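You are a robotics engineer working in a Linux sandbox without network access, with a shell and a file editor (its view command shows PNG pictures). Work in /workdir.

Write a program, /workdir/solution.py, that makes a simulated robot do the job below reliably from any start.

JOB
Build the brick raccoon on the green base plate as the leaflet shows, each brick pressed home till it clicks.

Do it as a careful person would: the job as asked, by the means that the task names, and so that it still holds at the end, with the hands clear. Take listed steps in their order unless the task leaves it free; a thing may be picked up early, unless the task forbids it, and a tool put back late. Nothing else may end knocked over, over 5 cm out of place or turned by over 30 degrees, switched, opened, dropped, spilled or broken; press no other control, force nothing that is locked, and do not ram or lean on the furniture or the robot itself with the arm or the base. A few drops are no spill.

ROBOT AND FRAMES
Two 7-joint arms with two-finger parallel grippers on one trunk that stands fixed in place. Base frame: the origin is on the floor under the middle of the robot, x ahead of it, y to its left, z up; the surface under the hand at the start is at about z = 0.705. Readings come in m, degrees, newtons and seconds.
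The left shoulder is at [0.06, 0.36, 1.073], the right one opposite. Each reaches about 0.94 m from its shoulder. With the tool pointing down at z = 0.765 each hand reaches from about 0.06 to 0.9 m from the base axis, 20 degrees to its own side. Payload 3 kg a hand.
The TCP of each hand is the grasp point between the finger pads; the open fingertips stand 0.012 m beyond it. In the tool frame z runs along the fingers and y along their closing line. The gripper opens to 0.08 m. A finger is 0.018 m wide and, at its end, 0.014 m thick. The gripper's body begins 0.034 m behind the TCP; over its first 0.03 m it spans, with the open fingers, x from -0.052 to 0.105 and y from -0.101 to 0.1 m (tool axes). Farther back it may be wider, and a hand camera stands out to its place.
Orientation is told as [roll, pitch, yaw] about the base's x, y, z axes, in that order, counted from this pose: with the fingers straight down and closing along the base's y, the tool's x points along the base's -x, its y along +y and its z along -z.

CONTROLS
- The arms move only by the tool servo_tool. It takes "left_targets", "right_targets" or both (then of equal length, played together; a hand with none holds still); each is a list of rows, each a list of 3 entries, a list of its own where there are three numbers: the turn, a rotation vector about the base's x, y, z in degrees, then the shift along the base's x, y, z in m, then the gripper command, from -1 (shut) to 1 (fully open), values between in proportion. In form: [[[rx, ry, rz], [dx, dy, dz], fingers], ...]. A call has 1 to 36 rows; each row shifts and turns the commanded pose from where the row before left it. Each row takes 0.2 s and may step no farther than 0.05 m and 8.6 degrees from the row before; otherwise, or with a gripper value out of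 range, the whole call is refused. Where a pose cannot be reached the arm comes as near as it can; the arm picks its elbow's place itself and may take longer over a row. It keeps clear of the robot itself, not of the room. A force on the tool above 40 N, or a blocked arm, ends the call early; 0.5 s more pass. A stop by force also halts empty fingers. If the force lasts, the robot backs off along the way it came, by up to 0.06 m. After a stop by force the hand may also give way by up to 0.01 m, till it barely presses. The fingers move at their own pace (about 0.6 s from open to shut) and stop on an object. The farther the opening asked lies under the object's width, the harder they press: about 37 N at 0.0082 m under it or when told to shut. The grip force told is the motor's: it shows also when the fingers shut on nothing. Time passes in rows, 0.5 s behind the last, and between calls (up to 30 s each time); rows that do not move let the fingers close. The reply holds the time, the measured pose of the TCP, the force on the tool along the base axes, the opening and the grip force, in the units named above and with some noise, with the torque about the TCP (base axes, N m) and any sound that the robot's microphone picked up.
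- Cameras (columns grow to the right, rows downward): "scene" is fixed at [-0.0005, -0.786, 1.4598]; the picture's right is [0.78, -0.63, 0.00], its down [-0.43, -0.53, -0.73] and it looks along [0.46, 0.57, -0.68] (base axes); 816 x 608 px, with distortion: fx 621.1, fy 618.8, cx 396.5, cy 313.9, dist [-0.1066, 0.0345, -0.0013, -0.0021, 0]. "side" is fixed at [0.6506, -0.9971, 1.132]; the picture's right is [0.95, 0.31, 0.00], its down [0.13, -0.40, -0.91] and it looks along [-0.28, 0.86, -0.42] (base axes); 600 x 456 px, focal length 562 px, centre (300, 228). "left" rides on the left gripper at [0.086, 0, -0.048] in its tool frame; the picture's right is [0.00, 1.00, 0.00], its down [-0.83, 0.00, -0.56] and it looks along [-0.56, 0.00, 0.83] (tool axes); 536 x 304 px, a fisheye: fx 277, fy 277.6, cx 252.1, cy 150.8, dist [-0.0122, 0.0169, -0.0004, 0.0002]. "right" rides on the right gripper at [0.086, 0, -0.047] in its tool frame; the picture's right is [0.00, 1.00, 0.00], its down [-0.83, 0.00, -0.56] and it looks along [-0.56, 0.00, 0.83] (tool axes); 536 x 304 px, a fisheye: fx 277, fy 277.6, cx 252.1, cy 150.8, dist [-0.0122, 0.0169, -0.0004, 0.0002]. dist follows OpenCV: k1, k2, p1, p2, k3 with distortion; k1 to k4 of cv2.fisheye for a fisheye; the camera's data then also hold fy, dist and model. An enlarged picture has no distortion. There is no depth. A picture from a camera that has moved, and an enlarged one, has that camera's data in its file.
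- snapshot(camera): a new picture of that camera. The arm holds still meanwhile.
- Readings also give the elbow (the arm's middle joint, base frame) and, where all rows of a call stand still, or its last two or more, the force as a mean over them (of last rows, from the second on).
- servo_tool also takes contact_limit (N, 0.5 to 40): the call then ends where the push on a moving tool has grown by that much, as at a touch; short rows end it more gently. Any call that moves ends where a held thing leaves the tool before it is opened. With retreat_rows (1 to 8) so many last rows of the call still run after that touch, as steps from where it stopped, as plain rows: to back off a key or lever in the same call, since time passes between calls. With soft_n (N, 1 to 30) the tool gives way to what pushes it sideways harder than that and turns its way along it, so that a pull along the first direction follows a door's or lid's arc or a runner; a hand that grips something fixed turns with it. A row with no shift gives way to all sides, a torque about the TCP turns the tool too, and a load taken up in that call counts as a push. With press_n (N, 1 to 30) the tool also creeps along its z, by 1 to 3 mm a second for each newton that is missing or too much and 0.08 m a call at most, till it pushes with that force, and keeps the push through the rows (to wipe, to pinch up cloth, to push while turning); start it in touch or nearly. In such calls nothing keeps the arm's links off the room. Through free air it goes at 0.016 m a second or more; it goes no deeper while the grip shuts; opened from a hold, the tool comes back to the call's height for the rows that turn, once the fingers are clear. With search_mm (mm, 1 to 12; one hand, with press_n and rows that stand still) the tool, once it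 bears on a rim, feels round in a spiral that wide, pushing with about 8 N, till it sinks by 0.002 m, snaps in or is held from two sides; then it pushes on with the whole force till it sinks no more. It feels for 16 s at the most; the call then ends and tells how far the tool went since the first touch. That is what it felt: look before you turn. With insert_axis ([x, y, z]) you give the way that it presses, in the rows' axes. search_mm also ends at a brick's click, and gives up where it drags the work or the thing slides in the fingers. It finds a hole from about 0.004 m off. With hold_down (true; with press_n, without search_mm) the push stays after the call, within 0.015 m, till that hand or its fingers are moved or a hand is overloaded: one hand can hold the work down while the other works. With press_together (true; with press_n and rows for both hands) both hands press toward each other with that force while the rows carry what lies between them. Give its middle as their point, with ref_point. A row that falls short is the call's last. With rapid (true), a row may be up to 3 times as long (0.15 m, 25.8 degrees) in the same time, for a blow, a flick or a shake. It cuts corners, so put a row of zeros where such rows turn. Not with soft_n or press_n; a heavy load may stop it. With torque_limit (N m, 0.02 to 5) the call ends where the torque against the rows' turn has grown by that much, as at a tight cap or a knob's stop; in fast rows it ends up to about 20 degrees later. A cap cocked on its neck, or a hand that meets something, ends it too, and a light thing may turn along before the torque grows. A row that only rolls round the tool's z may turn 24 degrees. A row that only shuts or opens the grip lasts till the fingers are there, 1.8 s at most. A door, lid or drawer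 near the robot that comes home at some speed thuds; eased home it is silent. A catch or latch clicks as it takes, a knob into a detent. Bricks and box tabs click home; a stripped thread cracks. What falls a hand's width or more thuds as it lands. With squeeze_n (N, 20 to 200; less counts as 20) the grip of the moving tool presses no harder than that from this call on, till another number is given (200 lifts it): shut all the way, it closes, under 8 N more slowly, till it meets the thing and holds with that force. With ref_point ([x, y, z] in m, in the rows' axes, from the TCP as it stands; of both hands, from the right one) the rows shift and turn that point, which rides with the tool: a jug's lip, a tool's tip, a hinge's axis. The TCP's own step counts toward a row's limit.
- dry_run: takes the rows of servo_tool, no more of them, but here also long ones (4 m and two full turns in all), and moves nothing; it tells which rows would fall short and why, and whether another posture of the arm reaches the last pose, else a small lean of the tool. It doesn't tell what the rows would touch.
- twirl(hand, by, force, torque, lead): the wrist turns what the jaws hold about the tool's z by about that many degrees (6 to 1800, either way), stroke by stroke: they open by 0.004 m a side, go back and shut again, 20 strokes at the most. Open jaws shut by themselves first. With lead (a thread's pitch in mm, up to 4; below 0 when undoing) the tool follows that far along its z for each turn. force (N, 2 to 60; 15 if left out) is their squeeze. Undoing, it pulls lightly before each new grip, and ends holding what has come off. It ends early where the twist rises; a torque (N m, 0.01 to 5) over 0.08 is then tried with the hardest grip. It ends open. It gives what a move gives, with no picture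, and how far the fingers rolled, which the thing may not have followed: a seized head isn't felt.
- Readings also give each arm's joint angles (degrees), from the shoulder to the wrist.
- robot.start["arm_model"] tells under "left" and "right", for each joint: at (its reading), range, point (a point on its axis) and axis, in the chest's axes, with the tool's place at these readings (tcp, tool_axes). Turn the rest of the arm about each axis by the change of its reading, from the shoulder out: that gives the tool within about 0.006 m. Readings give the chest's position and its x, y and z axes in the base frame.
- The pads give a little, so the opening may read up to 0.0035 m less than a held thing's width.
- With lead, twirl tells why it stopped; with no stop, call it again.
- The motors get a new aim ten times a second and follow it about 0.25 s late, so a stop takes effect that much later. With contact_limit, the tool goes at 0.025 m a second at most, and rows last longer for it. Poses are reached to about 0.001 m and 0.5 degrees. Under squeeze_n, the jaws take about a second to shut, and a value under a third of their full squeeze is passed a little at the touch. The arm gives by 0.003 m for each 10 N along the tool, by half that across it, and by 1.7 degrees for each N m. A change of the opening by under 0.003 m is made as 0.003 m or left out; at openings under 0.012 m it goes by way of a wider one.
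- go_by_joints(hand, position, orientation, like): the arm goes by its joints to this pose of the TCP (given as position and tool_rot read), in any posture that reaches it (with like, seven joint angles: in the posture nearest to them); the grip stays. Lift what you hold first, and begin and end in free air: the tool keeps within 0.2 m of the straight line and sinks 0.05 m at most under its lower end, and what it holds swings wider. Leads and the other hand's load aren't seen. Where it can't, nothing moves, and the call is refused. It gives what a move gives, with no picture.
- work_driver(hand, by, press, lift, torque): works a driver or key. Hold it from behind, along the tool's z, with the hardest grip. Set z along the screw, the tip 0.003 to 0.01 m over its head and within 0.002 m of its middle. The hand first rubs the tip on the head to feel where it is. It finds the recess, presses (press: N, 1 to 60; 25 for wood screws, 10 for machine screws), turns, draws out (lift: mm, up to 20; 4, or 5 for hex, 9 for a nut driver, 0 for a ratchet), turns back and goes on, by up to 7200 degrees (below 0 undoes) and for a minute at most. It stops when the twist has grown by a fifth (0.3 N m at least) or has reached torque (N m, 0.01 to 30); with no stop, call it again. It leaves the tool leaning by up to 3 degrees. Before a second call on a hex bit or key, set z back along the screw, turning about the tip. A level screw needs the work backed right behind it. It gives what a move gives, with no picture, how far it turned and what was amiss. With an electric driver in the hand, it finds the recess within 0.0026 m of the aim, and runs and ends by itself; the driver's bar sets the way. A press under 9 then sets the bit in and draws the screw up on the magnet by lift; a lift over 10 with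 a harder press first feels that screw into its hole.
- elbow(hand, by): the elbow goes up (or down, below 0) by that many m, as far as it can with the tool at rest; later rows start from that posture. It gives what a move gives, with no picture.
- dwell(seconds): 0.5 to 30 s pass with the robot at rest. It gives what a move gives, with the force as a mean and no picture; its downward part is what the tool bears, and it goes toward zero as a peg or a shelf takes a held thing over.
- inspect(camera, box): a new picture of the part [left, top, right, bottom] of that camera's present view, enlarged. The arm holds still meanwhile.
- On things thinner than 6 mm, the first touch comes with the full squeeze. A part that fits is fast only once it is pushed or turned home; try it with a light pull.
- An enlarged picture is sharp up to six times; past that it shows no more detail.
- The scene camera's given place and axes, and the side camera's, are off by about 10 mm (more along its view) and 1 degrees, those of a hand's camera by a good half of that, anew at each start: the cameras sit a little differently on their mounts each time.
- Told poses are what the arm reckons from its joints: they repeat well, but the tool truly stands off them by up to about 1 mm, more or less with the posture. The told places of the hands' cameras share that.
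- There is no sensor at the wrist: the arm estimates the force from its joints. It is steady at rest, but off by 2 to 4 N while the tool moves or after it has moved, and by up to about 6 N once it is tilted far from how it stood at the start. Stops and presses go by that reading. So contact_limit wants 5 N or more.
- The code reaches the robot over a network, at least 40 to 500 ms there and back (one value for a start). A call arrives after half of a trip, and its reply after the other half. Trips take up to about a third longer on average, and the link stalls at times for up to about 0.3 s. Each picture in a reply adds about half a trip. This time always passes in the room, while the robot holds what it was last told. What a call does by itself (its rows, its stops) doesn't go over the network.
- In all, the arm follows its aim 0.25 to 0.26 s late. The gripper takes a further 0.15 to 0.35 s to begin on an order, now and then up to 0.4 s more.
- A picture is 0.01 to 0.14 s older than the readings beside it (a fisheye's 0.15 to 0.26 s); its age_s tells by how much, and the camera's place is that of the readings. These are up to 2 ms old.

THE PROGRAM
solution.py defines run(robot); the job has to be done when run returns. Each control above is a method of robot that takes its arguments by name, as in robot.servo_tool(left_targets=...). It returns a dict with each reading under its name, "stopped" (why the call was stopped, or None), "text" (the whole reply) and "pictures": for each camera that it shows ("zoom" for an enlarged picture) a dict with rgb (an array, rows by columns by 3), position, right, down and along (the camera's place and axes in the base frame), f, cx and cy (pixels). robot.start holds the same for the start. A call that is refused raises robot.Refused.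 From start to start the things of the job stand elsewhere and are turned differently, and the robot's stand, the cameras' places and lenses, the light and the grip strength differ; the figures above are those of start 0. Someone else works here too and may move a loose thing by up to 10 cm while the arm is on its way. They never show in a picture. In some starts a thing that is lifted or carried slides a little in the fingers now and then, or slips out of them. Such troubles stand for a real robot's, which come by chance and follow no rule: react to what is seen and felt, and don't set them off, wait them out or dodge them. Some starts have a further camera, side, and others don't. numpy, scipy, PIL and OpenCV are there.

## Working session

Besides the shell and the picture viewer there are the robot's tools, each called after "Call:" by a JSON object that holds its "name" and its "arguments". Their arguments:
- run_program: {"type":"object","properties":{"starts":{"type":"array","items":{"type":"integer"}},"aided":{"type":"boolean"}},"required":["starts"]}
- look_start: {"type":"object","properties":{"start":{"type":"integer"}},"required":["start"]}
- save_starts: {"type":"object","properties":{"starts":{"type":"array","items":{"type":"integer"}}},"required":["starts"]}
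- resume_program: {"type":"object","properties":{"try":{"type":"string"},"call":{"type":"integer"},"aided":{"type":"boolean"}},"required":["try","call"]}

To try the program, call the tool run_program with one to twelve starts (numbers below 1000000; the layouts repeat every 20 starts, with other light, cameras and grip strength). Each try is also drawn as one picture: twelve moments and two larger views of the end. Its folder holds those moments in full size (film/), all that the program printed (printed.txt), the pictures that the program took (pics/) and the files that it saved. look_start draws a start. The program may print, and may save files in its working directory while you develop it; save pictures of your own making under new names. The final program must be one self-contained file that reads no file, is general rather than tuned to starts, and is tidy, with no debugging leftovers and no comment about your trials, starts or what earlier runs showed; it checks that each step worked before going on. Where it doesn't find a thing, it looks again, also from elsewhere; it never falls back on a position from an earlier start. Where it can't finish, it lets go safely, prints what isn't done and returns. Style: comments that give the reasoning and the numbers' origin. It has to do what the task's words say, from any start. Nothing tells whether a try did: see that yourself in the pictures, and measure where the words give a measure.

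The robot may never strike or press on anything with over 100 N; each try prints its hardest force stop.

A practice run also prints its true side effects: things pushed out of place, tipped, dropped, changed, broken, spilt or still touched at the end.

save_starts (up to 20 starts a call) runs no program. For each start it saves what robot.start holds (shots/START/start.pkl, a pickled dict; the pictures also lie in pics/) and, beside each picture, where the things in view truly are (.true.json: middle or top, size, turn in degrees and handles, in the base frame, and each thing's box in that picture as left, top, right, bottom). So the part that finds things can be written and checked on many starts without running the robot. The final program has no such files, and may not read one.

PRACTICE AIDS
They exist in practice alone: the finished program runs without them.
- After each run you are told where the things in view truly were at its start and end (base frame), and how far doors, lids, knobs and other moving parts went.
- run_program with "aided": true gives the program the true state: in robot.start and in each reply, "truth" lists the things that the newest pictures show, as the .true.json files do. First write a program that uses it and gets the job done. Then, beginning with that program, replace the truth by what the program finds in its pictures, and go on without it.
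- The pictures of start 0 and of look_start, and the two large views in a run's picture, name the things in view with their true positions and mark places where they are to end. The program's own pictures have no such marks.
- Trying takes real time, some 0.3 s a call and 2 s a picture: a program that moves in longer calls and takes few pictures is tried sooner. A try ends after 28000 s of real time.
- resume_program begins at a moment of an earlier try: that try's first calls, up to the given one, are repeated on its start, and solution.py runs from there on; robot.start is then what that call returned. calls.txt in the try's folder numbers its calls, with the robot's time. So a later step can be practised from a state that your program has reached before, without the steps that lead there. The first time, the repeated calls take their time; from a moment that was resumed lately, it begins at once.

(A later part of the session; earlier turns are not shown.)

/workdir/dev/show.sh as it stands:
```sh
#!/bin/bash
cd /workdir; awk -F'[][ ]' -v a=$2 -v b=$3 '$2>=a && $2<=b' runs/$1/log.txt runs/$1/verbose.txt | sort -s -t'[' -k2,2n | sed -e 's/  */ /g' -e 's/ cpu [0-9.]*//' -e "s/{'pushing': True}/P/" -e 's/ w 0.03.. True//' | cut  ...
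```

Call:
{"name": "run_program", "arguments": {"starts": [340,341,342,343,344,345,346,347,348,349]}}

```text
start 340: the program ran to its end; ended at 1322 s after 795 calls; force stops 0; side effects: none; picture: runs/059_start340/film.png
truly, at the start (base frame, m): green base plate middle [0.493, -0.032, 0.71], turned -173.0 degrees; black two-by-three brick middle [0.528, -0.317, 0.722], turned -102.0 degrees; black two-by-three brick middle [0.343, -0.54, 0.717], turned -131.0 degrees; grey two-by-two brick middle [0.479, 0.221, 0.722], turned 87.0 degrees; grey two-by-six brick middle [0.344, -0.103, 0.717], turned -93.0 degrees; black two-by-two brick middle [0.401, 0.326, 0.722], turned 68.0 degrees; grey two-by-two brick middle [0.538, 0.461, 0.717], turned 53.0 degrees; white two-by-two brick middle [0.534, -0.559, 0.717], turned 149.0 degrees; grey two-by-two brick middle [0.528, -0.422, 0.722], turned -105.0 degrees; grey two-by-two brick middle [0.414, -0.14, 0.717], turned 142.0 degrees; grey two-by-two sloped brick middle [0.457, 0.409, 0.717], turned -2.0 degrees; white two-by-two brick middle [0.439, 0.476, 0.717], turned -57.0 degrees; grey two-by-two sloped brick middle [0.466, -0.433, 0.722], turned -163.0 degrees; black two-by-two sloped brick middle [0.444, -0.351, 0.722], turned 61.0 degrees; white two-by-six brick middle [0.542, 0.191, 0.722], turned -89.0 degrees; black two-by-two brick middle [0.542, -0.374, 0.722], turned 90.0 degrees
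truly, at the end (base frame, m): green base plate middle [0.513, -0.045, 0.71], turned -174.0 degrees; black two-by-three brick middle [0.496, -0.038, 0.723], turned -84.0 degrees; black two-by-three brick middle [0.56, -0.032, 0.723], turned -84.0 degrees; grey two-by-two brick middle [0.449, -0.051, 0.762], turned -174.0 degrees; grey two-by-six brick middle [0.529, -0.043, 0.742], turned 6.0 degrees; black two-by-two brick middle [0.497, -0.047, 0.819], turned -85.0 degrees; grey two-by-two brick middle [0.529, -0.044, 0.819], turned -175.0 degrees; white two-by-two brick middle [0.529, -0.043, 0.762], turned -84.0 degrees; grey two-by-two brick middle [0.497, -0.046, 0.762], turned 6.0 degrees; grey two-by-two brick middle [0.449, -0.051, 0.723], turned -84.0 degrees; grey two-by-two sloped brick middle [0.497, -0.046, 0.781], turned -174.0 degrees; white two-by-two brick middle [0.529, -0.043, 0.781], turned 96.0 degrees; grey two-by-two sloped brick middle [0.561, -0.04, 0.781], turned 6.0 degrees; black two-by-two sloped brick middle [0.449, -0.051, 0.781], turned -174.0 degrees; white two-by-six brick middle [0.529, -0.043, 0.8], turned 5.0 degrees; black two-by-two brick middle [0.449, -0.051, 0.742], turned 6.0 degrees
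Not finished: a joint has not clicked.

start 341: the program ran to its end; ended at 1389 s after 745 calls; force stops 0; side effects: none; picture: runs/059_start341/film.png
truly, at the start (base frame, m): green base plate middle [0.648, 0.028, 0.71], turned -74.0 degrees; black two-by-three brick middle [0.64, -0.253, 0.722], turned -91.0 degrees; black two-by-three brick middle [0.5, -0.054, 0.717], turned 29.0 degrees; grey two-by-two brick middle [0.579, 0.271, 0.722], turned 87.0 degrees; grey two-by-six brick middle [0.487, -0.248, 0.722], turned -90.0 degrees; black two-by-two brick middle [0.632, 0.474, 0.717], turned -161.0 degrees; grey two-by-two brick middle [0.655, 0.396, 0.722], turned 97.0 degrees; white two-by-two brick middle [0.649, -0.406, 0.722], turned -102.0 degrees; grey two-by-two brick middle [0.431, -0.167, 0.717], turned -85.0 degrees; grey two-by-two brick middle [0.585, -0.167, 0.722], turned 165.0 degrees; grey two-by-two sloped brick middle [0.566, 0.41, 0.722], turned -148.0 degrees; white two-by-two brick middle [0.577, 0.21, 0.722], turned 89.0 degrees; grey two-by-two sloped brick middle [0.625, -0.102, 0.717], turned -9.0 degrees; black two-by-two sloped brick middle [0.573, -0.309, 0.722], turned 94.0 degrees; white two-by-six brick middle [0.641, 0.241, 0.722], turned -89.0 degrees; black two-by-two brick middle [0.464, -0.516, 0.717], turned -119.0 degrees
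truly, at the end (base frame, m): green base plate middle [0.658, 0.026, 0.71], turned -72.0 degrees; black two-by-three brick middle [0.66, 0.043, 0.723], turned -162.0 degrees; black two-by-three brick middle [0.68, -0.018, 0.723], turned 18.0 degrees; grey two-by-two brick middle [0.653, 0.041, 0.762], turned 108.0 degrees; grey two-by-six brick middle [0.663, 0.01, 0.838], turned -72.0 degrees; black two-by-two brick middle [0.638, 0.087, 0.742], turned 108.0 degrees; grey two-by-two brick middle [0.638, 0.086, 0.762], turned 108.0 degrees; white two-by-two brick middle [0.663, 0.01, 0.781], turned -72.0 degrees; grey two-by-two brick middle [0.672, -0.02, 0.761], turned 18.0 degrees; grey two-by-two brick middle [0.663, 0.01, 0.819], turned -162.0 degrees; grey two-by-two sloped brick middle [0.673, -0.02, 0.781], turned -72.0 degrees; white two-by-two brick middle [0.663, 0.01, 0.761], turned -72.0 degrees; grey two-by-two sloped brick middle [0.653, 0.041, 0.781], turned 108.0 degrees; black two-by-two sloped brick middle [0.673, -0.02, 0.858], turned 108.0 degrees; white two-by-six brick middle [0.663, 0.01, 0.8], turned -72.0 degrees; black two-by-two brick middle [0.673, -0.02, 0.819], turned -72.0 degrees
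Not finished: a joint has not clicked.

start 342: the program ran to its end; ended at 939 s after 493 calls; force stops 0; side effects: none; picture: runs/059_start342/film.png
truly, at the start (base frame, m): green base plate middle [0.581, -0.023, 0.71], turned -100.0 degrees; black two-by-three brick middle [0.582, -0.302, 0.722], turned -177.0 degrees; black two-by-three brick middle [0.475, -0.088, 0.717], turned 176.0 degrees; grey two-by-two brick middle [0.529, 0.271, 0.722], turned 87.0 degrees; grey two-by-six brick middle [0.461, -0.213, 0.722], turned 89.0 degrees; black two-by-two brick middle [0.433, 0.484, 0.717], turned 154.0 degrees; grey two-by-two brick middle [0.413, 0.069, 0.717], turned 54.0 degrees; white two-by-two brick middle [0.455, -0.314, 0.722], turned 27.0 degrees; grey two-by-two brick middle [0.605, -0.192, 0.722], turned 39.0 degrees; grey two-by-two brick middle [0.388, -0.037, 0.717], turned 89.0 degrees; grey two-by-two sloped brick middle [0.579, 0.409, 0.722], turned -22.0 degrees; white two-by-two brick middle [0.527, 0.21, 0.722], turned 89.0 degrees; grey two-by-two sloped brick middle [0.477, -0.478, 0.717], turned -108.0 degrees; black two-by-two sloped brick middle [0.523, -0.309, 0.722], turned 94.0 degrees; white two-by-six brick middle [0.591, 0.241, 0.722], turned -89.0 degrees; black two-by-two brick middle [0.576, -0.42, 0.722], turned 0.0 degrees
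truly, at the end (base frame, m): green base plate middle [0.586, -0.025, 0.71], turned -99.0 degrees; black two-by-three brick middle [0.575, -0.039, 0.723], turned 171.0 degrees; black two-by-three brick middle [0.586, 0.024, 0.723], turned 171.0 degrees; grey two-by-two brick middle [0.589, -0.009, 0.819], turned -9.0 degrees; grey two-by-six brick middle [0.589, -0.009, 0.742], turned 81.0 degrees; black two-by-two brick middle [0.594, 0.023, 0.819], turned -9.0 degrees; grey two-by-two brick middle [0.576, -0.088, 0.762], turned 81.0 degrees; white two-by-two brick middle [0.589, -0.009, 0.781], turned -9.0 degrees; grey two-by-two brick middle [0.594, 0.023, 0.761], turned 81.0 degrees; grey two-by-two brick middle [0.583, -0.041, 0.761], turned 171.0 degrees; grey two-by-two sloped brick middle [0.583, -0.041, 0.781], turned -99.0 degrees; white two-by-two brick middle [0.589, -0.009, 0.761], turned -9.0 degrees; grey two-by-two sloped brick middle [0.594, 0.023, 0.781], turned 81.0 degrees; black two-by-two sloped brick middle [0.594, 0.022, 0.858], turned -99.0 degrees; white two-by-six brick middle [0.589, -0.009, 0.8], turned -99.0 degrees; black two-by-two brick middle [0.583, -0.041, 0.819], turned -9.0 degrees
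The raccoon is built; all its bricks have clicked.

start 343: the program ran to its end; ended at 1046 s after 547 calls; force stops 1, the hardest at 40 N; side effects: none; picture: runs/059_start343/film.png
truly, at the start (base frame, m): green base plate middle [0.691, -0.015, 0.71], turned -140.0 degrees; black two-by-three brick middle [0.66, -0.249, 0.722], turned 86.0 degrees; black two-by-three brick middle [0.536, -0.382, 0.722], turned 31.0 degrees; grey two-by-two brick middle [0.629, 0.271, 0.722], turned 87.0 degrees; grey two-by-six brick middle [0.541, -0.216, 0.722], turned 88.0 degrees; black two-by-two brick middle [0.713, 0.402, 0.722], turned -49.0 degrees; grey two-by-two brick middle [0.559, 0.405, 0.722], turned 12.0 degrees; white two-by-two brick middle [0.603, -0.4, 0.722], turned 83.0 degrees; grey two-by-two brick middle [0.593, -0.196, 0.722], turned -34.0 degrees; grey two-by-two brick middle [0.557, -0.001, 0.717], turned 51.0 degrees; grey two-by-two sloped brick middle [0.654, 0.504, 0.717], turned -163.0 degrees; white two-by-two brick middle [0.527, 0.064, 0.717], turned 20.0 degrees; grey two-by-two sloped brick middle [0.656, -0.189, 0.722], turned -50.0 degrees; black two-by-two sloped brick middle [0.602, -0.312, 0.722], turned 93.0 degrees; white two-by-six brick middle [0.692, 0.241, 0.722], turned -89.0 degrees; black two-by-two brick middle [0.664, -0.388, 0.722], turned -110.0 degrees
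truly, at the end (base frame, m): green base plate middle [0.693, -0.012, 0.71], turned -140.0 degrees; black two-by-three brick middle [0.725, 0.025, 0.723], turned 130.0 degrees; black two-by-three brick middle [0.676, -0.016, 0.723], turned 130.0 degrees; grey two-by-two brick middle [0.73, 0.018, 0.761], turned 40.0 degrees; grey two-by-six brick middle [0.705, -0.002, 0.742], turned 40.0 degrees; black two-by-two brick middle [0.73, 0.019, 0.819], turned -140.0 degrees; grey two-by-two brick middle [0.644, -0.053, 0.761], turned -50.0 degrees; white two-by-two brick middle [0.705, -0.002, 0.781], turned 40.0 degrees; grey two-by-two brick middle [0.681, -0.023, 0.762], turned -50.0 degrees; grey two-by-two brick middle [0.644, -0.053, 0.723], turned 40.0 degrees; grey two-by-two sloped brick middle [0.73, 0.018, 0.781], turned 40.0 degrees; white two-by-two brick middle [0.705, -0.002, 0.761], turned -140.0 degrees; grey two-by-two sloped brick middle [0.681, -0.023, 0.781], turned -140.0 degrees; black two-by-two sloped brick middle [0.681, -0.022, 0.858], turned 40.0 degrees; white two-by-six brick middle [0.705, -0.002, 0.8], turned -140.0 degrees; black two-by-two brick middle [0.681, -0.022, 0.819], turned -140.0 degrees
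The raccoon is built; all its bricks have clicked.

start 344: the program ran to its end; ended at 957 s after 472 calls; force stops 0; side effects: none; picture: runs/059_start344/film.png
truly, at the start (base frame, m): green base plate middle [0.664, -0.033, 0.71], turned -90.0 degrees; black two-by-three brick middle [0.69, -0.253, 0.722], turned -91.0 degrees; black two-by-three brick middle [0.562, -0.356, 0.722], turned -55.0 degrees; grey two-by-two brick middle [0.643, 0.257, 0.722], turned 87.0 degrees; grey two-by-six brick middle [0.561, -0.214, 0.722], turned 89.0 degrees; black two-by-two brick middle [0.498, 0.471, 0.717], turned -79.0 degrees; grey two-by-two brick middle [0.713, 0.488, 0.717], turned 9.0 degrees; white two-by-two brick middle [0.489, -0.452, 0.717], turned 32.0 degrees; grey two-by-two brick middle [0.685, -0.178, 0.722], turned 106.0 degrees; grey two-by-two brick middle [0.714, -0.399, 0.722], turned 54.0 degrees; grey two-by-two sloped brick middle [0.482, 0.229, 0.717], turned 24.0 degrees; white two-by-two brick middle [0.552, -0.065, 0.717], turned 67.0 degrees; grey two-by-two sloped brick middle [0.639, -0.51, 0.717], turned -28.0 degrees; black two-by-two sloped brick middle [0.621, -0.32, 0.722], turned -99.0 degrees; white two-by-six brick middle [0.706, 0.227, 0.722], turned -89.0 degrees; black two-by-two brick middle [0.692, -0.324, 0.722], turned 90.0 degrees
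truly, at the end (base frame, m): green base plate middle [0.673, -0.029, 0.71], turned -91.0 degrees; black two-by-three brick middle [0.666, 0.019, 0.723], turned 179.0 degrees; black two-by-three brick middle [0.664, -0.044, 0.723], turned 179.0 degrees; grey two-by-two brick middle [0.674, 0.019, 0.761], turned 89.0 degrees; grey two-by-six brick middle [0.673, -0.013, 0.742], turned 89.0 degrees; black two-by-two brick middle [0.674, 0.019, 0.819], turned 179.0 degrees; grey two-by-two brick middle [0.671, -0.093, 0.762], turned -91.0 degrees; white two-by-two brick middle [0.673, -0.013, 0.781], turned -1.0 degrees; grey two-by-two brick middle [0.671, -0.093, 0.723], turned 89.0 degrees; grey two-by-two brick middle [0.672, -0.045, 0.761], turned 89.0 degrees; grey two-by-two sloped brick middle [0.674, 0.019, 0.781], turned 89.0 degrees; white two-by-two brick middle [0.673, -0.013, 0.761], turned -1.0 degrees; grey two-by-two sloped brick middle [0.673, -0.045, 0.781], turned -91.0 degrees; black two-by-two sloped brick middle [0.671, -0.093, 0.781], turned -91.0 degrees; white two-by-six brick middle [0.673, -0.013, 0.8], turned -91.0 degrees; black two-by-two brick middle [0.673, -0.045, 0.819], turned 179.0 degrees
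The raccoon is built; all its bricks have clicked.

start 345: the program ran to its end; ended at 951 s after 531 calls; force stops 0; side effects: none; picture: runs/059_start345/film.png
truly, at the start (base frame, m): green base plate middle [0.543, -0.053, 0.71], turned -156.0 degrees; black two-by-three brick middle [0.54, -0.303, 0.722], turned -91.0 degrees; black two-by-three brick middle [0.414, -0.369, 0.722], turned 91.0 degrees; grey two-by-two brick middle [0.479, 0.221, 0.722], turned 87.0 degrees; grey two-by-six brick middle [0.375, -0.011, 0.717], turned 120.0 degrees; black two-by-two brick middle [0.454, 0.471, 0.717], turned -123.0 degrees; grey two-by-two brick middle [0.393, 0.443, 0.717], turned -52.0 degrees; white two-by-two brick middle [0.433, -0.553, 0.717], turned 10.0 degrees; grey two-by-two brick middle [0.472, -0.231, 0.722], turned -87.0 degrees; grey two-by-two brick middle [0.397, -0.141, 0.717], turned 149.0 degrees; grey two-by-two sloped brick middle [0.47, 0.343, 0.722], turned 135.0 degrees; white two-by-two brick middle [0.558, 0.273, 0.722], turned -103.0 degrees; grey two-by-two sloped brick middle [0.536, -0.461, 0.722], turned 48.0 degrees; black two-by-two sloped brick middle [0.473, -0.359, 0.722], turned 94.0 degrees; white two-by-six brick middle [0.542, 0.191, 0.722], turned -89.0 degrees; black two-by-two brick middle [0.502, -0.167, 0.717], turned 50.0 degrees
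truly, at the end (base frame, m): green base plate middle [0.547, -0.057, 0.71], turned -156.0 degrees; black two-by-three brick middle [0.529, -0.056, 0.723], turned -66.0 degrees; black two-by-three brick middle [0.588, -0.03, 0.723], turned 114.0 degrees; grey two-by-two brick middle [0.489, -0.082, 0.762], turned 24.0 degrees; grey two-by-six brick middle [0.562, -0.05, 0.742], turned 24.0 degrees; black two-by-two brick middle [0.591, -0.038, 0.819], turned 24.0 degrees; grey two-by-two brick middle [0.562, -0.05, 0.819], turned 114.0 degrees; white two-by-two brick middle [0.562, -0.05, 0.762], turned 24.0 degrees; grey two-by-two brick middle [0.591, -0.037, 0.762], turned -156.0 degrees; grey two-by-two brick middle [0.489, -0.082, 0.723], turned 24.0 degrees; grey two-by-two sloped brick middle [0.591, -0.037, 0.781], turned 24.0 degrees; white two-by-two brick middle [0.562, -0.05, 0.781], turned 24.0 degrees; grey two-by-two sloped brick middle [0.533, -0.063, 0.781], turned -156.0 degrees; black two-by-two sloped brick middle [0.533, -0.063, 0.858], turned 24.0 degrees; white two-by-six brick middle [0.562, -0.05, 0.8], turned 24.0 degrees; black two-by-two brick middle [0.533, -0.063, 0.819], turned 24.0 degrees
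The raccoon is built; all its bricks have clicked.

start 346: the program ran to its end; ended at 897 s after 473 calls; force stops 0; side effects: none; picture: runs/059_start346/film.png
truly, at the start (base frame, m): green base plate middle [0.512, 0.011, 0.71], turned -95.0 degrees; black two-by-three brick middle [0.54, -0.253, 0.722], turned -91.0 degrees; black two-by-three brick middle [0.414, -0.319, 0.722], turned 91.0 degrees; grey two-by-two brick middle [0.479, 0.271, 0.722], turned 87.0 degrees; grey two-by-six brick middle [0.411, -0.214, 0.722], turned 89.0 degrees; black two-by-two brick middle [0.547, 0.333, 0.722], turned -91.0 degrees; grey two-by-two brick middle [0.554, 0.508, 0.717], turned -92.0 degrees; white two-by-two brick middle [0.396, -0.106, 0.717], turned -4.0 degrees; grey two-by-two brick middle [0.547, -0.111, 0.717], turned -117.0 degrees; grey two-by-two brick middle [0.401, -0.018, 0.717], turned -20.0 degrees; grey two-by-two sloped brick middle [0.396, 0.518, 0.717], turned -77.0 degrees; white two-by-two brick middle [0.394, 0.04, 0.717], turned 109.0 degrees; grey two-by-two sloped brick middle [0.57, -0.39, 0.722], turned 23.0 degrees; black two-by-two sloped brick middle [0.513, -0.317, 0.722], turned 6.0 degrees; white two-by-six brick middle [0.542, 0.241, 0.722], turned -89.0 degrees; black two-by-two brick middle [0.476, -0.395, 0.722], turned -100.0 degrees
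truly, at the end (base frame, m): green base plate middle [0.519, 0.008, 0.71], turned -96.0 degrees; black two-by-three brick middle [0.523, -0.041, 0.723], turned -6.0 degrees; black two-by-three brick middle [0.529, 0.023, 0.723], turned 174.0 degrees; grey two-by-two brick middle [0.521, 0.024, 0.762], turned -6.0 degrees; grey two-by-six brick middle [0.518, -0.008, 0.742], turned 84.0 degrees; black two-by-two brick middle [0.526, 0.071, 0.742], turned 174.0 degrees; grey two-by-two brick middle [0.526, 0.071, 0.761], turned 174.0 degrees; white two-by-two brick middle [0.518, -0.008, 0.781], turned -6.0 degrees; grey two-by-two brick middle [0.515, -0.04, 0.762], turned -96.0 degrees; grey two-by-two brick middle [0.526, 0.071, 0.723], turned 84.0 degrees; grey two-by-two sloped brick middle [0.515, -0.04, 0.781], turned -96.0 degrees; white two-by-two brick middle [0.518, -0.008, 0.762], turned -96.0 degrees; grey two-by-two sloped brick middle [0.521, 0.024, 0.781], turned 84.0 degrees; black two-by-two sloped brick middle [0.526, 0.071, 0.781], turned 84.0 degrees; white two-by-six brick middle [0.518, -0.008, 0.8], turned -96.0 degrees; black two-by-two brick middle [0.515, -0.04, 0.819], turned -96.0 degrees
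The raccoon is built; all its bricks have clicked.

start 347: the program ran to its end; ended at 967 s after 534 calls; force stops 0; side effects: none; picture: runs/059_start347/film.png
truly, at the start (base frame, m): green base plate middle [0.656, 0.107, 0.71], turned -10.0 degrees; black two-by-three brick middle [0.628, -0.2, 0.722], turned 140.0 degrees; black two-by-three brick middle [0.481, -0.215, 0.722], turned 102.0 degrees; grey two-by-two brick middle [0.579, 0.371, 0.722], turned 87.0 degrees; grey two-by-six brick middle [0.538, -0.077, 0.722], turned 178.0 degrees; black two-by-two brick middle [0.649, 0.633, 0.717], turned 177.0 degrees; grey two-by-two brick middle [0.488, 0.599, 0.717], turned -152.0 degrees; white two-by-two brick middle [0.665, -0.298, 0.722], turned 176.0 degrees; grey two-by-two brick middle [0.436, 0.061, 0.717], turned 147.0 degrees; grey two-by-two brick middle [0.648, 0.006, 0.717], turned 21.0 degrees; grey two-by-two sloped brick middle [0.496, 0.519, 0.722], turned -176.0 degrees; white two-by-two brick middle [0.431, 0.434, 0.717], turned 79.0 degrees; grey two-by-two sloped brick middle [0.432, -0.284, 0.717], turned 113.0 degrees; black two-by-two sloped brick middle [0.557, -0.242, 0.722], turned -77.0 degrees; white two-by-six brick middle [0.642, 0.341, 0.722], turned -89.0 degrees; black two-by-two brick middle [0.499, 0.119, 0.717], turned -122.0 degrees
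truly, at the end (base frame, m): green base plate middle [0.665, 0.106, 0.71], turned -10.0 degrees; black two-by-three brick middle [0.65, 0.117, 0.723], turned 80.0 degrees; black two-by-three brick middle [0.713, 0.106, 0.723], turned -100.0 degrees; grey two-by-two brick middle [0.68, 0.103, 0.819], turned 170.0 degrees; grey two-by-six brick middle [0.68, 0.103, 0.838], turned -10.0 degrees; black two-by-two brick middle [0.712, 0.098, 0.819], turned 80.0 degrees; grey two-by-two brick middle [0.602, 0.117, 0.762], turned 170.0 degrees; white two-by-two brick middle [0.68, 0.103, 0.781], turned -100.0 degrees; grey two-by-two brick middle [0.649, 0.109, 0.762], turned -100.0 degrees; grey two-by-two brick middle [0.602, 0.117, 0.723], turned -10.0 degrees; grey two-by-two sloped brick middle [0.712, 0.098, 0.781], turned -10.0 degrees; white two-by-two brick middle [0.68, 0.103, 0.762], turned -10.0 degrees; grey two-by-two sloped brick middle [0.649, 0.109, 0.781], turned 170.0 degrees; black two-by-two sloped brick middle [0.649, 0.109, 0.858], turned -10.0 degrees; white two-by-six brick middle [0.68, 0.103, 0.8], turned -10.0 degrees; black two-by-two brick middle [0.602, 0.117, 0.742], turned -10.0 degrees
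The raccoon is built; all its bricks have clicked.

start 348: the program ran to its end; ended at 1187 s after 552 calls; force stops 0; side effects: none; picture: runs/059_start348/film.png
truly, at the start (base frame, m): green base plate middle [0.511, 0.062, 0.71], turned -76.0 degrees; black two-by-three brick middle [0.54, -0.203, 0.722], turned -91.0 degrees; black two-by-three brick middle [0.403, -0.137, 0.722], turned 178.0 degrees; grey two-by-two brick middle [0.479, 0.321, 0.722], turned 87.0 degrees; grey two-by-six brick middle [0.383, 0.0, 0.717], turned 60.0 degrees; black two-by-two brick middle [0.336, 0.267, 0.717], turned -151.0 degrees; grey two-by-two brick middle [0.474, 0.565, 0.717], turned 56.0 degrees; white two-by-two brick middle [0.426, -0.352, 0.722], turned -23.0 degrees; grey two-by-two brick middle [0.547, -0.064, 0.717], turned 64.0 degrees; grey two-by-two brick middle [0.399, -0.475, 0.717], turned -121.0 degrees; grey two-by-two sloped brick middle [0.478, 0.249, 0.722], turned -157.0 degrees; white two-by-two brick middle [0.358, 0.1, 0.717], turned 121.0 degrees; grey two-by-two sloped brick middle [0.335, -0.193, 0.717], turned -86.0 degrees; black two-by-two sloped brick middle [0.473, -0.259, 0.722], turned 94.0 degrees; white two-by-six brick middle [0.542, 0.291, 0.722], turned -89.0 degrees; black two-by-two brick middle [0.542, -0.274, 0.722], turned 90.0 degrees
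truly, at the end (base frame, m): green base plate middle [0.515, 0.063, 0.71], turned -75.0 degrees; black two-by-three brick middle [0.512, 0.045, 0.723], turned -165.0 degrees; black two-by-three brick middle [0.495, 0.107, 0.723], turned -165.0 degrees; grey two-by-two brick middle [0.532, 0.001, 0.723], turned 105.0 degrees; grey two-by-six brick middle [0.511, 0.078, 0.742], turned 105.0 degrees; black two-by-two brick middle [0.52, 0.047, 0.819], turned 105.0 degrees; grey two-by-two brick middle [0.52, 0.047, 0.761], turned -75.0 degrees; white two-by-two brick middle [0.511, 0.078, 0.781], turned -75.0 degrees; grey two-by-two brick middle [0.512, 0.078, 0.819], turned -75.0 degrees; grey two-by-two brick middle [0.532, 0.001, 0.761], turned -75.0 degrees; grey two-by-two sloped brick middle [0.503, 0.109, 0.781], turned 105.0 degrees; white two-by-two brick middle [0.511, 0.078, 0.761], turned 105.0 degrees; grey two-by-two sloped brick middle [0.52, 0.047, 0.781], turned -75.0 degrees; black two-by-two sloped brick middle [0.52, 0.047, 0.858], turned 105.0 degrees; white two-by-six brick middle [0.512, 0.078, 0.8], turned -75.0 degrees; black two-by-two brick middle [0.532, 0.001, 0.742], turned -165.0 degrees
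The raccoon is built; all its bricks have clicked.

start 349: the program ran to its end; ended at 965 s after 523 calls; force stops 0; side effects: none; picture: runs/059_start349/film.png
truly, at the start (base frame, m): green base plate middle [0.679, 0.081, 0.71], turned -11.0 degrees; black two-by-three brick middle [0.74, -0.203, 0.722], turned -91.0 degrees; black two-by-three brick middle [0.688, -0.346, 0.722], turned -65.0 degrees; grey two-by-two brick middle [0.679, 0.321, 0.722], turned 87.0 degrees; grey two-by-six brick middle [0.719, -0.127, 0.722], turned 0.0 degrees; black two-by-two brick middle [0.677, 0.448, 0.722], turned -148.0 degrees; grey two-by-two brick middle [0.727, 0.542, 0.717], turned -76.0 degrees; white two-by-two brick middle [0.752, -0.348, 0.722], turned 123.0 degrees; grey two-by-two brick middle [0.604, -0.042, 0.717], turned 1.0 degrees; grey two-by-two brick middle [0.715, -0.043, 0.717], turned 46.0 degrees; grey two-by-two sloped brick middle [0.614, 0.451, 0.722], turned 90.0 degrees; white two-by-two brick middle [0.553, 0.041, 0.717], turned 106.0 degrees; grey two-by-two sloped brick middle [0.538, -0.296, 0.717], turned 90.0 degrees; black two-by-two sloped brick middle [0.693, -0.269, 0.722], turned 158.0 degrees; white two-by-six brick middle [0.743, 0.304, 0.722], turned 80.0 degrees; black two-by-two brick middle [0.547, -0.016, 0.717], turned -90.0 degrees
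truly, at the end (base frame, m): green base plate middle [0.688, 0.085, 0.71], turned -13.0 degrees; black two-by-three brick middle [0.674, 0.096, 0.723], turned -103.0 degrees; black two-by-three brick middle [0.736, 0.082, 0.723], turned 77.0 degrees; grey two-by-two brick middle [0.626, 0.099, 0.762], turned 77.0 degrees; grey two-by-six brick middle [0.703, 0.081, 0.838], turned -13.0 degrees; black two-by-two brick middle [0.734, 0.074, 0.819], turned -103.0 degrees; grey two-by-two brick middle [0.703, 0.081, 0.819], turned 167.0 degrees; white two-by-two brick middle [0.703, 0.081, 0.781], turned -13.0 degrees; grey two-by-two brick middle [0.625, 0.099, 0.723], turned -13.0 degrees; grey two-by-two brick middle [0.672, 0.088, 0.762], turned 167.0 degrees; grey two-by-two sloped brick middle [0.734, 0.074, 0.781], turned -13.0 degrees; white two-by-two brick middle [0.703, 0.081, 0.762], turned -13.0 degrees; grey two-by-two sloped brick middle [0.672, 0.088, 0.781], turned 167.0 degrees; black two-by-two sloped brick middle [0.626, 0.099, 0.781], turned 167.0 degrees; white two-by-six brick middle [0.703, 0.081, 0.8], turned 167.0 degrees; black two-by-two brick middle [0.625, 0.099, 0.742], turned -13.0 degrees
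The raccoon is built; all its bricks have clicked.
```

```bash
cd /workdir; for s in 340 341; do echo "=== $s"; grep -n "pop\|DOUBT\|FIRM\|FILL" runs/059_start$s/log.txt | cut -c1-200 | head -60; done
```

```text
=== 340
12:[38 64s] == FILL step 2: black 2x3 at stud -3
24:[57 122s] == FILL step 2: black 2x3 at stud +1
36:[75 148s] == FILL step 2: grey 2x2 at stud +4
48:[95 179s] == FILL step 3: grey 2x6 at stud -1
64:[122 232s] == FILL step 3: black 2x2 at stud +4
90:[156 316s] == FILL step 4: white 2x2 at stud -1
102:[176 348s] == FILL step 4: grey 2x2 at stud -3
117:[204 391s] == FILL step 4: grey 2x2 at stud +1
129:[225 425s] == FILL step 4: grey 2x2 at stud +4
144:[249 478s] == FILL step 5: white 2x2 at stud -1
157:[267 513s] == FILL step 5: grey slope at stud -3
170:[289 553s] == FILL step 5: grey slope at stud +1
187:[320 613s] == FILL step 5: black slope at stud +4
200:[342 650s] == FILL step 6: white 2x6 at stud -1
212:[364 689s] == FILL step 7: grey 2x2 at stud -1
226:[386 729s] == FILL step 7: black 2x2 at stud -3
239:[408 769s] == FILL step 7: black 2x2 at stud +1
252:[428 809s] == FILL step 8: grey 2x6 at stud -1
261:[449 846s]   servo left 6 {} pos [0.5142, -0.0305, 0.8467] F [-4.5, 1.4, 23.5] w 0.0308 heard: pop
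279:[550 977s]   finish True joined 17 built 18 DOUBT
328:[646 1103s] FIRM done 17 18
329:[646 1103s] == FILL step 9: black slope at stud -3
341:[668 1136s]   finish True joined 18 built 19 DOUBT
342:[668 1136s] == FILL step 9: black slope at stud +1
362:[700 1191s]   finish True joined 19 built 20 DOUBT
415:[793 1316s] FIRM done 19 20
=== 341
12:[38 74s] == FILL step 2: black 2x3 at stud -3
24:[57 136s] == FILL step 2: black 2x3 at stud +1
39:[94 191s] == FILL step 2: grey 2x2 at stud +4
52:[113 229s] == FILL step 3: grey 2x6 at stud -1
68:[138 277s] == FILL step 3: black 2x2 at stud +4
91:[170 342s] == FILL step 4: white 2x2 at stud -1
104:[192 384s] == FILL step 4: grey 2x2 at stud -3
117:[213 427s] == FILL step 4: grey 2x2 at stud +1
132:[235 475s] == FILL step 4: grey 2x2 at stud +4
144:[255 510s] == FILL step 5: white 2x2 at stud -1
156:[274 547s] == FILL step 5: grey slope at stud -3
168:[296 592s] == FILL step 5: grey slope at stud +1
186:[327 656s] == FILL step 5: black slope at stud +4
199:[346 698s] == FILL step 6: white 2x6 at stud -1
211:[369 737s] == FILL step 7: grey 2x2 at stud -1
223:[387 774s] == FILL step 7: black 2x2 at stud -3
250:[427 869s] == FILL step 7: black 2x2 at stud +1
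262:[448 908s] == FILL step 8: grey 2x6 at stud -1
271:[473 956s]   servo right 6 {} pos [0.6589, 0.0118, 0.8493] F [-0.5, -1.1, 23.9] w 0.0308 heard: pop
277:[489 978s]   finish True joined 17 built 18 DOUBT
326:[593 1135s] FIRM done 17 18
327:[593 1135s] == FILL step 9: black slope at stud -3
338:[618 1179s]   finish True joined 18 built 19 DOUBT
339:[618 1179s] == FILL step 9: black slope at stud +1
350:[641 1224s]   finish True joined 19 built 20 DOUBT
403:[743 1382s] FIRM done 19 20
```

```bash
cd /workdir && python dev/sum.py 059 2>&1 | tail -30 | cut -c1-220; grep -c "pop" runs/059_start*/log.txt
```

```text
    [258 534s] THUMB step 2: black 2x3 at stud -3 False
    [266 547s] THUMB step 5: grey slope at stud -3 True
    [266 547s] FIRM done 11 11
== 059_start345 fills 20 clicks 20 blocked 3 taken-noclick 0 shifts 1 elbow 15 | The raccoon is built; all its bricks have clicked.
    [114 222s] FOUND building (0.5438 -0.0531 0.7046 y-157.1)
    [216 405s] held q 0.86 [-0.04 0.08 2.66] mm rot [ 0.01 -0. -0.03] cpu 0.3
    [257 478s] held q 0.67 [0.58 0.14 2.6 ] mm rot [ 0. 0. -0.02] cpu 0.2
    [304 545s] held q 0.86 [-0.88 1.07 2.32] mm rot [-0. 0. 0.01] cpu 0.3
    [309 558s] REGRIP put aside
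== 059_start346 fills 20 clicks 20 blocked 0 taken-noclick 0 shifts 0 elbow 11 | The raccoon is built; all its bricks have clicked.
== 059_start347 fills 20 clicks 20 blocked 1 taken-noclick 2 shifts 1 elbow 19 | The raccoon is built; all its bricks have clicked.
    [118 240s] FOUND building (0.6565 0.1073 0.7046 y169.9)
    [299 557s] servo right 2 {'contact_limit': 8} pos [0.522, -0.1375, 0.7238] F [-0.8, 0.1, 0.8] w 0.0314 stopped in row 2 (right hand): the force on the tool changed by as much as was asked; the commanded pose now lies
    [333 621s] held q 0.59 [ 0.45 0.93 -0.77] mm rot [ 0. 0. -0.] cpu 0.2
    [463 851s] PRESS False taken 2x6 at (0.1 -0.2) 3.2|7 3.1|10 3.0|13 2.8|18 2.9|22 2.7|25 2.1|22 1.1|23 0.3|23 -0.3|21 -0.9|23 -1.4|23 -2.1|22 -2.5|22 -3.3|22 -4.0|23 -4.5|22 -4.8|24 -4.9|1 -4.8|1 drift (0.3 0.0)
    [481 876s] PRESS False taken None at (-0.4 -0.4) -0.1|0 -0.4|3 -0.4|7 -0.4|11 -0.5|15 -0.7|18 -0.9|22 -0.9|24 -0.7|25 -0.9|26 -0.8|26 -0.8|27 -0.8|0 -0.8|0 drift (-0.2 0.0)
    [495 893s] THUMB step 8: grey 2x6 at stud -1 True
    [506 916s] held q 0.58 [ 0.13 -0.35 0.47] mm rot [ 0. 0. -0.01] cpu 0.2
== 059_start348 fills 20 clicks 20 blocked 1 taken-noclick 0 shifts 4 elbow 24 | The raccoon is built; all its bricks have clicked.
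    [44 123s] held q 0.79 [ 0.13 -0.52 2.35] mm rot [ 0. -0. -0.01] cpu 0.3
    [87 221s] held q 0.81 [-1.64 -0.11 5.42] mm rot [-0. 0. 0.02] cpu 0.3
    [92 231s] REGRIP put aside
    [124 303s] FOUND building (0.5115 0.0625 0.7048 y-75.4)
    [300 668s] held q 0.63 [-0.4 -0.51 3.51] mm rot [-0.01 0. 0.01] cpu 0.2
    [364 791s] held q 0.90 [ 0.11 -0.07 3.35] mm rot [-0.01 -0. 0.14] cpu 0.4
== 059_start349 fills 20 clicks 20 blocked 0 taken-noclick 1 shifts 2 elbow 12 | The raccoon is built; all its bricks have clicked.
    [123 266s] FOUND building (0.6806 0.0812 0.7048 y168.2)
    [357 669s] PRESS False taken None at (0.4 0.0) 0.3|-0 0.1|4 -0.2|7 -0.4|11 -0.4|15 -0.5|18 -0.6|21 -0.6|24 -1.0|25 -0.8|25 -0.8|26 -0.6|24 -0.5|-0 -0.5|-1 drift (-0.1 0.2)
    [359 670s] THUMB step 5: black slope at stud +4 False
    [470 867s] servo right 6 {} pos [0.7024, 0.0805, 0.849] F [0.3, 0.4, 24.8] w 0.0307 heard: click, pop, click
runs/059_start340/log.txt:1
runs/059_start341/log.txt:1
runs/059_start342/log.txt:0
runs/059_start343/log.txt:0
runs/059_start344/log.txt:1
runs/059_start345/log.txt:0
runs/059_start346/log.txt:0
runs/059_start347/log.txt:0
runs/059_start348/log.txt:0
runs/059_start349/log.txt:1
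```

```bash
cd /workdir && sed -n 252,280p runs/059_start340/log.txt | cut -c1-260; echo; bash dev/show.sh 059_start340 440 456 200
```

```text
[428 809s] == FILL step 8: grey 2x6 at stud -1
[428 809s] PLAN step 8: grey 2x6 at stud -1 -> ('left', 'grey', '2x6', '(0.4043 0.2063 0.7099 y64.2)', 'grip', [0.0, 0.0, 19.5], 'open 38', 'cost 0.7', 'slot') cpu 0.0
[430 813s]   notice [('grey', '2x6', 0.82, 0.85)] patches 0 missing [] cpu 2.7
[430 813s] PLAN step 8: grey 2x6 at stud -1 -> ('left', 'grey', '2x6', '(0.4049 0.2060 0.7099 y64.2)', 'grip', [0.0, 0.0, 19.5], 'open 38', 'cost 0.7', 'slot') cpu 0.0
[433 820s]   pick True w 0.0308
[435 825s]   held q 0.86 [-1.04 -0.51  0.37] mm rot [-0.01 -0.    0.01] cpu 0.4
[435 825s]   track {} ('q 0.74', '(0.4988 -0.0333 0.7052 y-173.9)', 'tilt', [0.02, 0.21], 'last 0.66') cpu 0.7
[437 830s]   held q 0.87 [ 0.45  0.36 -0.33] mm rot [-0.01 -0.    0.01] cpu 0.3
[437 830s]   track {} ('q 0.78', '(0.4975 -0.0326 0.7055 y-173.9)', 'tilt', [-0.04, 0.33], 'last 0.83') cpu 0.5
[449 846s]   servo left 6 {} pos [0.5142, -0.0305, 0.8467] F [-4.5, 1.4, 23.5] w 0.0308 heard: pop
[451 849s]   PRESS False taken 2x6 at (-0.7 -0.9) 3.1|4 3.0|9 3.0|15 2.9|17 2.8|23 2.7|26 2.3|26 1.6|25 0.9|26 0.4|24 -0.1|24 -0.2|-1 -0.0|-1 drift (-1.6 0.2)
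[454 852s]   track {} ('q 0.79', '(0.4990 -0.0336 0.7053 y-174.2)', 'tilt', [0.1, 0.21], 'last 0.85') cpu 0.8
[468 872s]   PRESS False taken None at (0.1 -0.3) 0.2|-0 0.2|4 0.2|8 0.1|14 0.1|18 0.0|21 0.0|26 0.3|26 0.2|25 0.3|25 0.3|24 0.4|1 0.5|-2 drift (0.2 -0.3)
[470 874s]   track {} ('q 0.77', '(0.5004 -0.0342 0.7050 y-174.0)', 'tilt', [0.24, 0.26], 'last 0.82') cpu 0.8
[484 893s]   PRESS False taken None at (0.1 0.0) 0.1|-0 0.1|4 0.1|10 0.1|13 0.1|17 0.0|21 0.0|25 0.3|27 0.1|26 0.2|27 0.0|27 0.2|2 0.2|2 drift (-0.1 -0.2)
[486 894s]   track {} ('q 0.87', '(0.5017 -0.0347 0.7054 y-174.3)', 'tilt', [0.27, 0.22], 'last 0.86') cpu 0.6
[500 914s]   PRESS False taken None at (-0.1 -0.2) 0.0|1 0.1|6 0.1|11 0.1|14 0.1|18 0.1|23 0.1|28 0.4|28 0.1|28 0.3|29 0.1|29 0.2|5 0.2|4 drift (0.1 -0.6)
[502 915s]   track {} ('q 0.80', '(0.5027 -0.0359 0.7053 y-174.3)', 'tilt', [0.32, 0.23], 'last 0.84') cpu 0.7
[502 915s]   THUMB step 8: grey 2x6 at stud -1 False
[503 915s]   track {} ('q 0.80', '(0.5026 -0.0358 0.7054 y-174.3)', 'tilt', [0.33, 0.22], 'last 0.84') cpu 0.7
[516 935s]   PRESS False taken None at (0.2 -0.3) -0.1|3 0.1|8 0.0|12 0.0|16 0.0|20 0.0|26 0.4|25 0.2|21 0.1|24 0.2|22 0.2|2 0.3|2 drift (0.2 -0.4)
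[518 936s]   track {} ('q 0.78', '(0.5033 -0.0363 0.7052 y-174.2)', 'tilt', [0.24, 0.2], 'last 0.84') cpu 0.8
[532 956s]   PRESS False taken None at (0.0 -0.4) 0.2|2 0.1|5 0.0|11 0.0|15 0.0|18 0.0|22 0.0|26 0.3|28 0.1|27 0.0|26 0.1|27 0.2|4 0.2|4 drift (0.0 -0.5)
[534 957s]   track {} ('q 0.87', '(0.5034 -0.0369 0.7057 y-174.5)', 'tilt', [0.22, 0.21], 'last 0.86') cpu 0.6
[548 976s]   PRESS False taken None at (-0.4 -0.2) 0.0|1 0.1|4 0.1|9 0.1|12 0.1|18 0.1|22 0.1|26 0.4|25 0.0|24 0.2|28 0.2|28 0.3|3 0.3|3 drift (-0.2 -0.9)
[550 977s]   track {} ('q 0.77', '(0.5045 -0.0375 0.7054 y-174.5)', 'tilt', [0.35, 0.23], 'last 0.86') cpu 0.7
[550 977s]   THUMB step 8: grey 2x6 at stud -1 False
[550 977s]   finish True joined 17 built 18 DOUBT
[564 997s]   PRESS False taken None at (-0.2 -0.2) 0.1|1 0.1|4 0.0|11 0.0|14 0.0|18 0.0|22 0.0|26 0.3|29 0.2|26 0.3|28 0.2|26 0.3|3 0.3|0 drift (-0.2 -0.3)

[440 834s] left 2 P tool [514. -31.4 849.8] aim-tool [-1.02 1.07 -5.18] [-0.23 0.08 -0.26] F [-2.1 1. 8.7] J 17
[441 835s] left 2 P tool [514. -31.4 849.8] aim-tool [-1.41 1.41 -7.38] [-0.04 0.2 -0.26] F [-3.1 1.6 14.9] J 17
[442 836s] left 2 P tool [514. -31.4 849.7] aim-tool [-1.82 1.76 -9.48] [-0.04 0.2 -0.26] F [-2.4 1.7 16.7] J 17
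[443 837s] left 2 P tool [514. -31.4 849.6] aim-tool [ -2.22 2.1 -11.58] [-0.04 0.2 -0.26] F [-6.2 3.9 23.4] J 17
[444 838s] left 2 P tool [514. -31.4 849.5] aim-tool [ -2.62 2.44 -13.68] [ 0.15 0.32 -0.26] F [-3.9 2.5 25.6] J 17
[445 839s] left 4 P tool [514.1 -30.9 849.1] aim-tool [ -2.75 2.44 -13.29] [ 0.01 0.51 -0.52] F [-4.8 1.7 26.3] J 17
[446 841s] left 6 P tool [514.2 -31.6 848.4] aim-tool [ -2.74 2.11 -12.98] [ 0.5 0.56 -0.43] F [-3.8 3.7 25.4] J 17
[447 843s] left 6 P tool [514.2 -30.9 847.7] aim-tool [ -2.85 2.44 -12.99] [ 0.22 0.43 -0.43] F [-5.8 3.1 26.1] J 17
[448 845s] left 6 P tool [514.1 -31.6 847.2] aim-tool [ -2.64 2.11 -13.18] [ 0.43 0.35 -0.43] F [-0.8 4. 23.9] J 17
[449 846s] servo left 6 {} pos [0.5142, -0.0305, 0.8467] F [-4.5, 1.4, 23.5] w 0.0308 heard: pop
[449 846s] left 6 P tool [514.2 -30.5 846.7] aim-tool [ -2.85 2.04 -13.19] [-0.27 0.28 -0.32] F [-4.5 1.4 23.5] J 16
[450 848s] left 6 P tool [514.1 -30.3 846.6] aim-tool [-0.87 -0.24 0.1 ] [-0.16 0.19 0.08] F [-1.1 1.8 -0.9] J 16
[451 849s] PRESS False taken 2x6 at (-0.7 -0.9) 3.1|4 3.0|9 3.0|15 2.9|17 2.8|23 2.7|26 2.3|26 1.6|25 0.9|26 0.4|24 -0.1|24 -0.2|-1 -0.0|-1 drift (-1.6 0.2)
[451 849s] left 2 P tool [514.8 -30.2 846.8] aim-tool [-0.7 -0.1 -0.2] [ 0.01 -0.1 0.1 ] F [-1.5 0.5 -1.4] J 16
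[452 851s] left 2 {} tool [514.8 -30.2 846.7] aim-tool [-0.45 -0.06 -0.06] [ 0.01 -0.06 0.06] F [-1.2 0.6 -1. ] J 17
[453 852s] left 3 {} tool [514.5 -30.5 876.7] aim-tool [-0.1 0.15 -0.04] [ 0. -0.04 0.04] F [-1.8 1.2 -2. ] J 17
[454 852s] track {} ('q 0.79', '(0.4990 -0.0336 0.7053 y-174.2)', 'tilt', [0.1, 0.21], 'last 0.85')
[455 855s] left 6 {} tool [499.4 -33.5 871.1] aim-tool [-0.24 -0.09 -0.14] [-0.2 0.04 0.03] F [-1. 0. -1.2] w 0.0 True J 17
[456 857s] left 4 P tool [497.9 -33.2 863.1] aim-tool [ 0.39 0.24 -0.22] [-0.3 -0.03 0.04] F [-1.4 0.1 -0.3] w 0.0 True J 17
```

```bash
cd /workdir && sed -n 262,278p runs/059_start341/log.txt | cut -c1-260; echo; bash dev/show.sh 059_start341 462 476 200; cat src/12_raccoon.py
```

```text
[448 908s] == FILL step 8: grey 2x6 at stud -1
[448 908s] PLAN step 8: grey 2x6 at stud -1 -> ('right', 'grey', '2x6', '(0.4869 -0.2475 0.7102 y89.8)', 'grip', [0.0, 0.0, 22.8], 'open 41', 'cost 4.1', 'slot') cpu 0.0
[450 913s]   notice [('grey', '2x6', 0.84, 0.75)] patches 0 missing [] cpu 2.4
[450 913s] PLAN step 8: grey 2x6 at stud -1 -> ('right', 'grey', '2x6', '(0.4871 -0.2477 0.7101 y89.8)', 'grip', [0.0, 0.0, 22.8], 'open 41', 'cost 4.5', 'slot') cpu 0.0
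[453 921s]   pick True w 0.0308
[455 925s]   held q 0.84 [ 0.23 -0.15 -0.09] mm rot [ 0.01 -0.   -0.  ] cpu 0.3
[455 925s]   track {} ('q 0.75', '(0.6542 0.0263 0.7052 y106.4)', 'tilt', [-0.19, -0.19], 'last 0.00') cpu 0.8
[457 930s]   held q 0.84 [-0.29  0.4  -0.17] mm rot [ 0.01 -0.   -0.01] cpu 0.4
[457 930s]   track {} ('q 0.74', '(0.6540 0.0264 0.7056 y106.3)', 'tilt', [-0.21, -0.24], 'last 0.00') cpu 0.7
[473 956s]   servo right 6 {} pos [0.6589, 0.0118, 0.8493] F [-0.5, -1.1, 23.9] w 0.0308 heard: pop
[475 959s]   PRESS False taken 2x6 at (0.2 0.1) 3.1|8 3.0|10 2.9|15 2.8|18 2.7|21 2.6|24 2.5|28 2.4|27 1.7|24 1.4|24 0.9|23 0.3|24 -0.5|24 -0.1|1 0.3|0 drift (0.2 0.4)
[478 962s]   track {} ('q 0.75', '(0.6523 0.0254 0.7053 y106.4)', 'tilt', [-0.18, 0.06], 'last 0.82') cpu 0.9
[487 976s]   PRESS True taken None at (0.6 -0.5) -0.2|1 -0.7|4 -0.6|8 -0.6|11 -0.6|14 -0.6|17 -1.0|21 -0.8|1 drift (0.5 0.1)
[488 978s]   THUMB step 8: grey 2x6 at stud -1 True
[489 978s]   track {} ('q 0.87', '(0.6525 0.0259 0.7054 y106.4)', 'tilt', [-0.11, -0.05], 'last 0.84') cpu 0.7
[489 978s]   finish True joined 17 built 18 DOUBT
[504 1002s]   PRESS False taken None at (-0.0 -0.1) 0.2|-0 -0.9|3 -1.0|8 -1.0|11 -1.0|13 -1.0|19 -1.0|21 -1.0|25 -0.6|26 -1.1|24 -0.9|24 -0.8|24 -0.5|1 -0.5|1 drift (0.6 -0.3)

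[462 938s] right 2 P tool [657.9 11.3 852.8] aim-tool [-0.2 0.1 -5.2] [-0.03 0.43 -0.18] F [-0.3 -2.1 9.8] J 17
[463 939s] right 2 P tool [658. 11.4 852.7] aim-tool [-0.74 -0.27 -7.3 ] [-0.03 0.43 -0.18] F [-2.5 -3.5 15.1] J 17
[464 940s] right 2 P tool [657.9 11.3 852.6] aim-tool [-1.08 -0.45 -9.4 ] [-0.08 0.62 -0.18] F [-1.3 -2.9 17.8] J 17
[465 942s] right 2 P tool [657.9 11.4 852.5] aim-tool [ -1.52 -0.82 -11.5 ] [-0.08 0.62 -0.18] F [-2.8 -3.7 21.4] J 17
[466 943s] right 2 P tool [657.9 11.3 852.4] aim-tool [ -1.96 -0.99 -13.6 ] [-0.23 0.78 -0.18] F [-1.5 -3. 23.9] J 17
[467 944s] right 2 P tool [657.8 11.3 852.3] aim-tool [ -2.29 -1.26 -15.7 ] [-0.23 0.78 -0.18] F [-3. -4. 27.7] J 17
[468 946s] right 3 P tool [657.6 11.3 852.2] aim-tool [ -2.64 -1.42 -15.6 ] [-0.24 0.8 -0.35] F [-3.3 -3.6 26.6] J 17
[469 948s] right 6 P tool [658.7 11.6 851.5] aim-tool [ -2.6 -1.39 -15.02] [-0.27 0.9 -0.25] F [-2.6 -2.6 24.1] J 17
[470 950s] right 6 P tool [657.7 11.3 851.2] aim-tool [ -2.74 -1.42 -15.4 ] [-0.31 0.68 -0.25] F [-0.5 -1.9 23.6] J 17
[471 952s] right 6 P tool [659. 11.6 850.7] aim-tool [ -2.9 -1.39 -15.22] [-0.37 0.87 -0.25] F [-2.5 -3.2 23.1] J 17
[472 954s] right 6 P tool [657.8 11.4 850.1] aim-tool [ -2.84 -1.52 -15.1 ] [-0.31 0.68 -0.25] F [-1.9 -2.3 24. ] J 17
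[473 956s] servo right 6 {} pos [0.6589, 0.0118, 0.8493] F [-0.5, -1.1, 23.9] w 0.0308 heard: pop
[473 956s] right 6 P tool [658.9 11.8 849.3] aim-tool [ -2.8 -1.59 -14.92] [-0.42 1.06 -0.25] F [-0.5 -1.1 23.9] J 16
[474 958s] right 7 P tool [658.4 11.3 849.7] aim-tool [-0.43 0.27 -0.4 ] [-0.13 0.42 -0.15] F [ 1.4 -1.3 0.6] J 16
[475 959s] PRESS False taken 2x6 at (0.2 0.1) 3.1|8 3.0|10 2.9|15 2.8|18 2.7|21 2.6|24 2.5|28 2.4|27 1.7|24 1.4|24 0.9|23 0.3|24 -0.5|24 -0.1|1 0.3|0 drift (0.2 0.4)
[475 959s] right 2 P tool [657.6 11.3 850.1] aim-tool [ 0.8 0. -0.4] [ 0.12 -0.07 -0.1 ] F [ 0. -1.7 0. ] J 16
[476 960s] right 2 {} tool [657.7 11.2 850.1] aim-tool [ 0.45 0.06 -0.26] [ 0.08 -0.04 -0.06] F [ 0.9 -1.3 0. ] J 16


# ---- The leaflet

class Slot:
    """Where the leaflet puts a brick, in the plate's frame: x along the plate, y to the back."""

    def __init__(self, step, colour, shape, x, y=0, yaw=0):
        self.step, self.colour, self.shape, self.solid = step, colour, shape, SHAPES[shape]
        self.pose = pose((x * PITCH, y * PITCH, PLATE_HEIGHT + (step - 2) * HEIGHT), yaw=yaw)

    def seats(self):
        """The studs that the brick sits on, in its own frame."""
        studs = np.vstack([SHAPES["plate"].studs] + [carry(other.pose, other.solid.studs) for other in RACCOON])
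        studs = carry(inverse(self.pose), studs)
        return studs[((studs > self.solid.low) & (studs < self.solid.high)).all(1)]

    def __str__(self):
        return f"step {self.step}: {self.colour} {self.shape} at stud {self.pose[0, 3] / PITCH:+.0f}"


# The leaflet's steps 2 to 9, a layer each (step 1 is the bare plate). Places are in studs from the plate's
# middle. Within a step the middle brick goes first, so that none has to be fitted in between two others.
RACCOON = [Slot(*row) for row in (
    (2, "black", "2x3", -3, -0.5, 90), (2, "black", "2x3", 1, -0.5, 90), (2, "grey", "2x2", 4),
    (3, "grey", "2x6", -1), (3, "black", "2x2", 4),
    (4, "white", "2x2", -1), (4, "grey", "2x2", -3), (4, "grey", "2x2", 1), (4, "grey", "2x2", 4),
    (5, "white", "2x2", -1), (5, "grey", "slope", -3, 0, 180), (5, "grey", "slope", 1), (5, "black", "slope", 4),
    (6, "white", "2x6", -1),
    (7, "grey", "2x2", -1), (7, "black", "2x2", -3), (7, "black", "2x2", 1),
    (8, "grey", "2x6", -1),
    (9, "black", "slope", -3), (9, "black", "slope", 1, 0, 180))]
```

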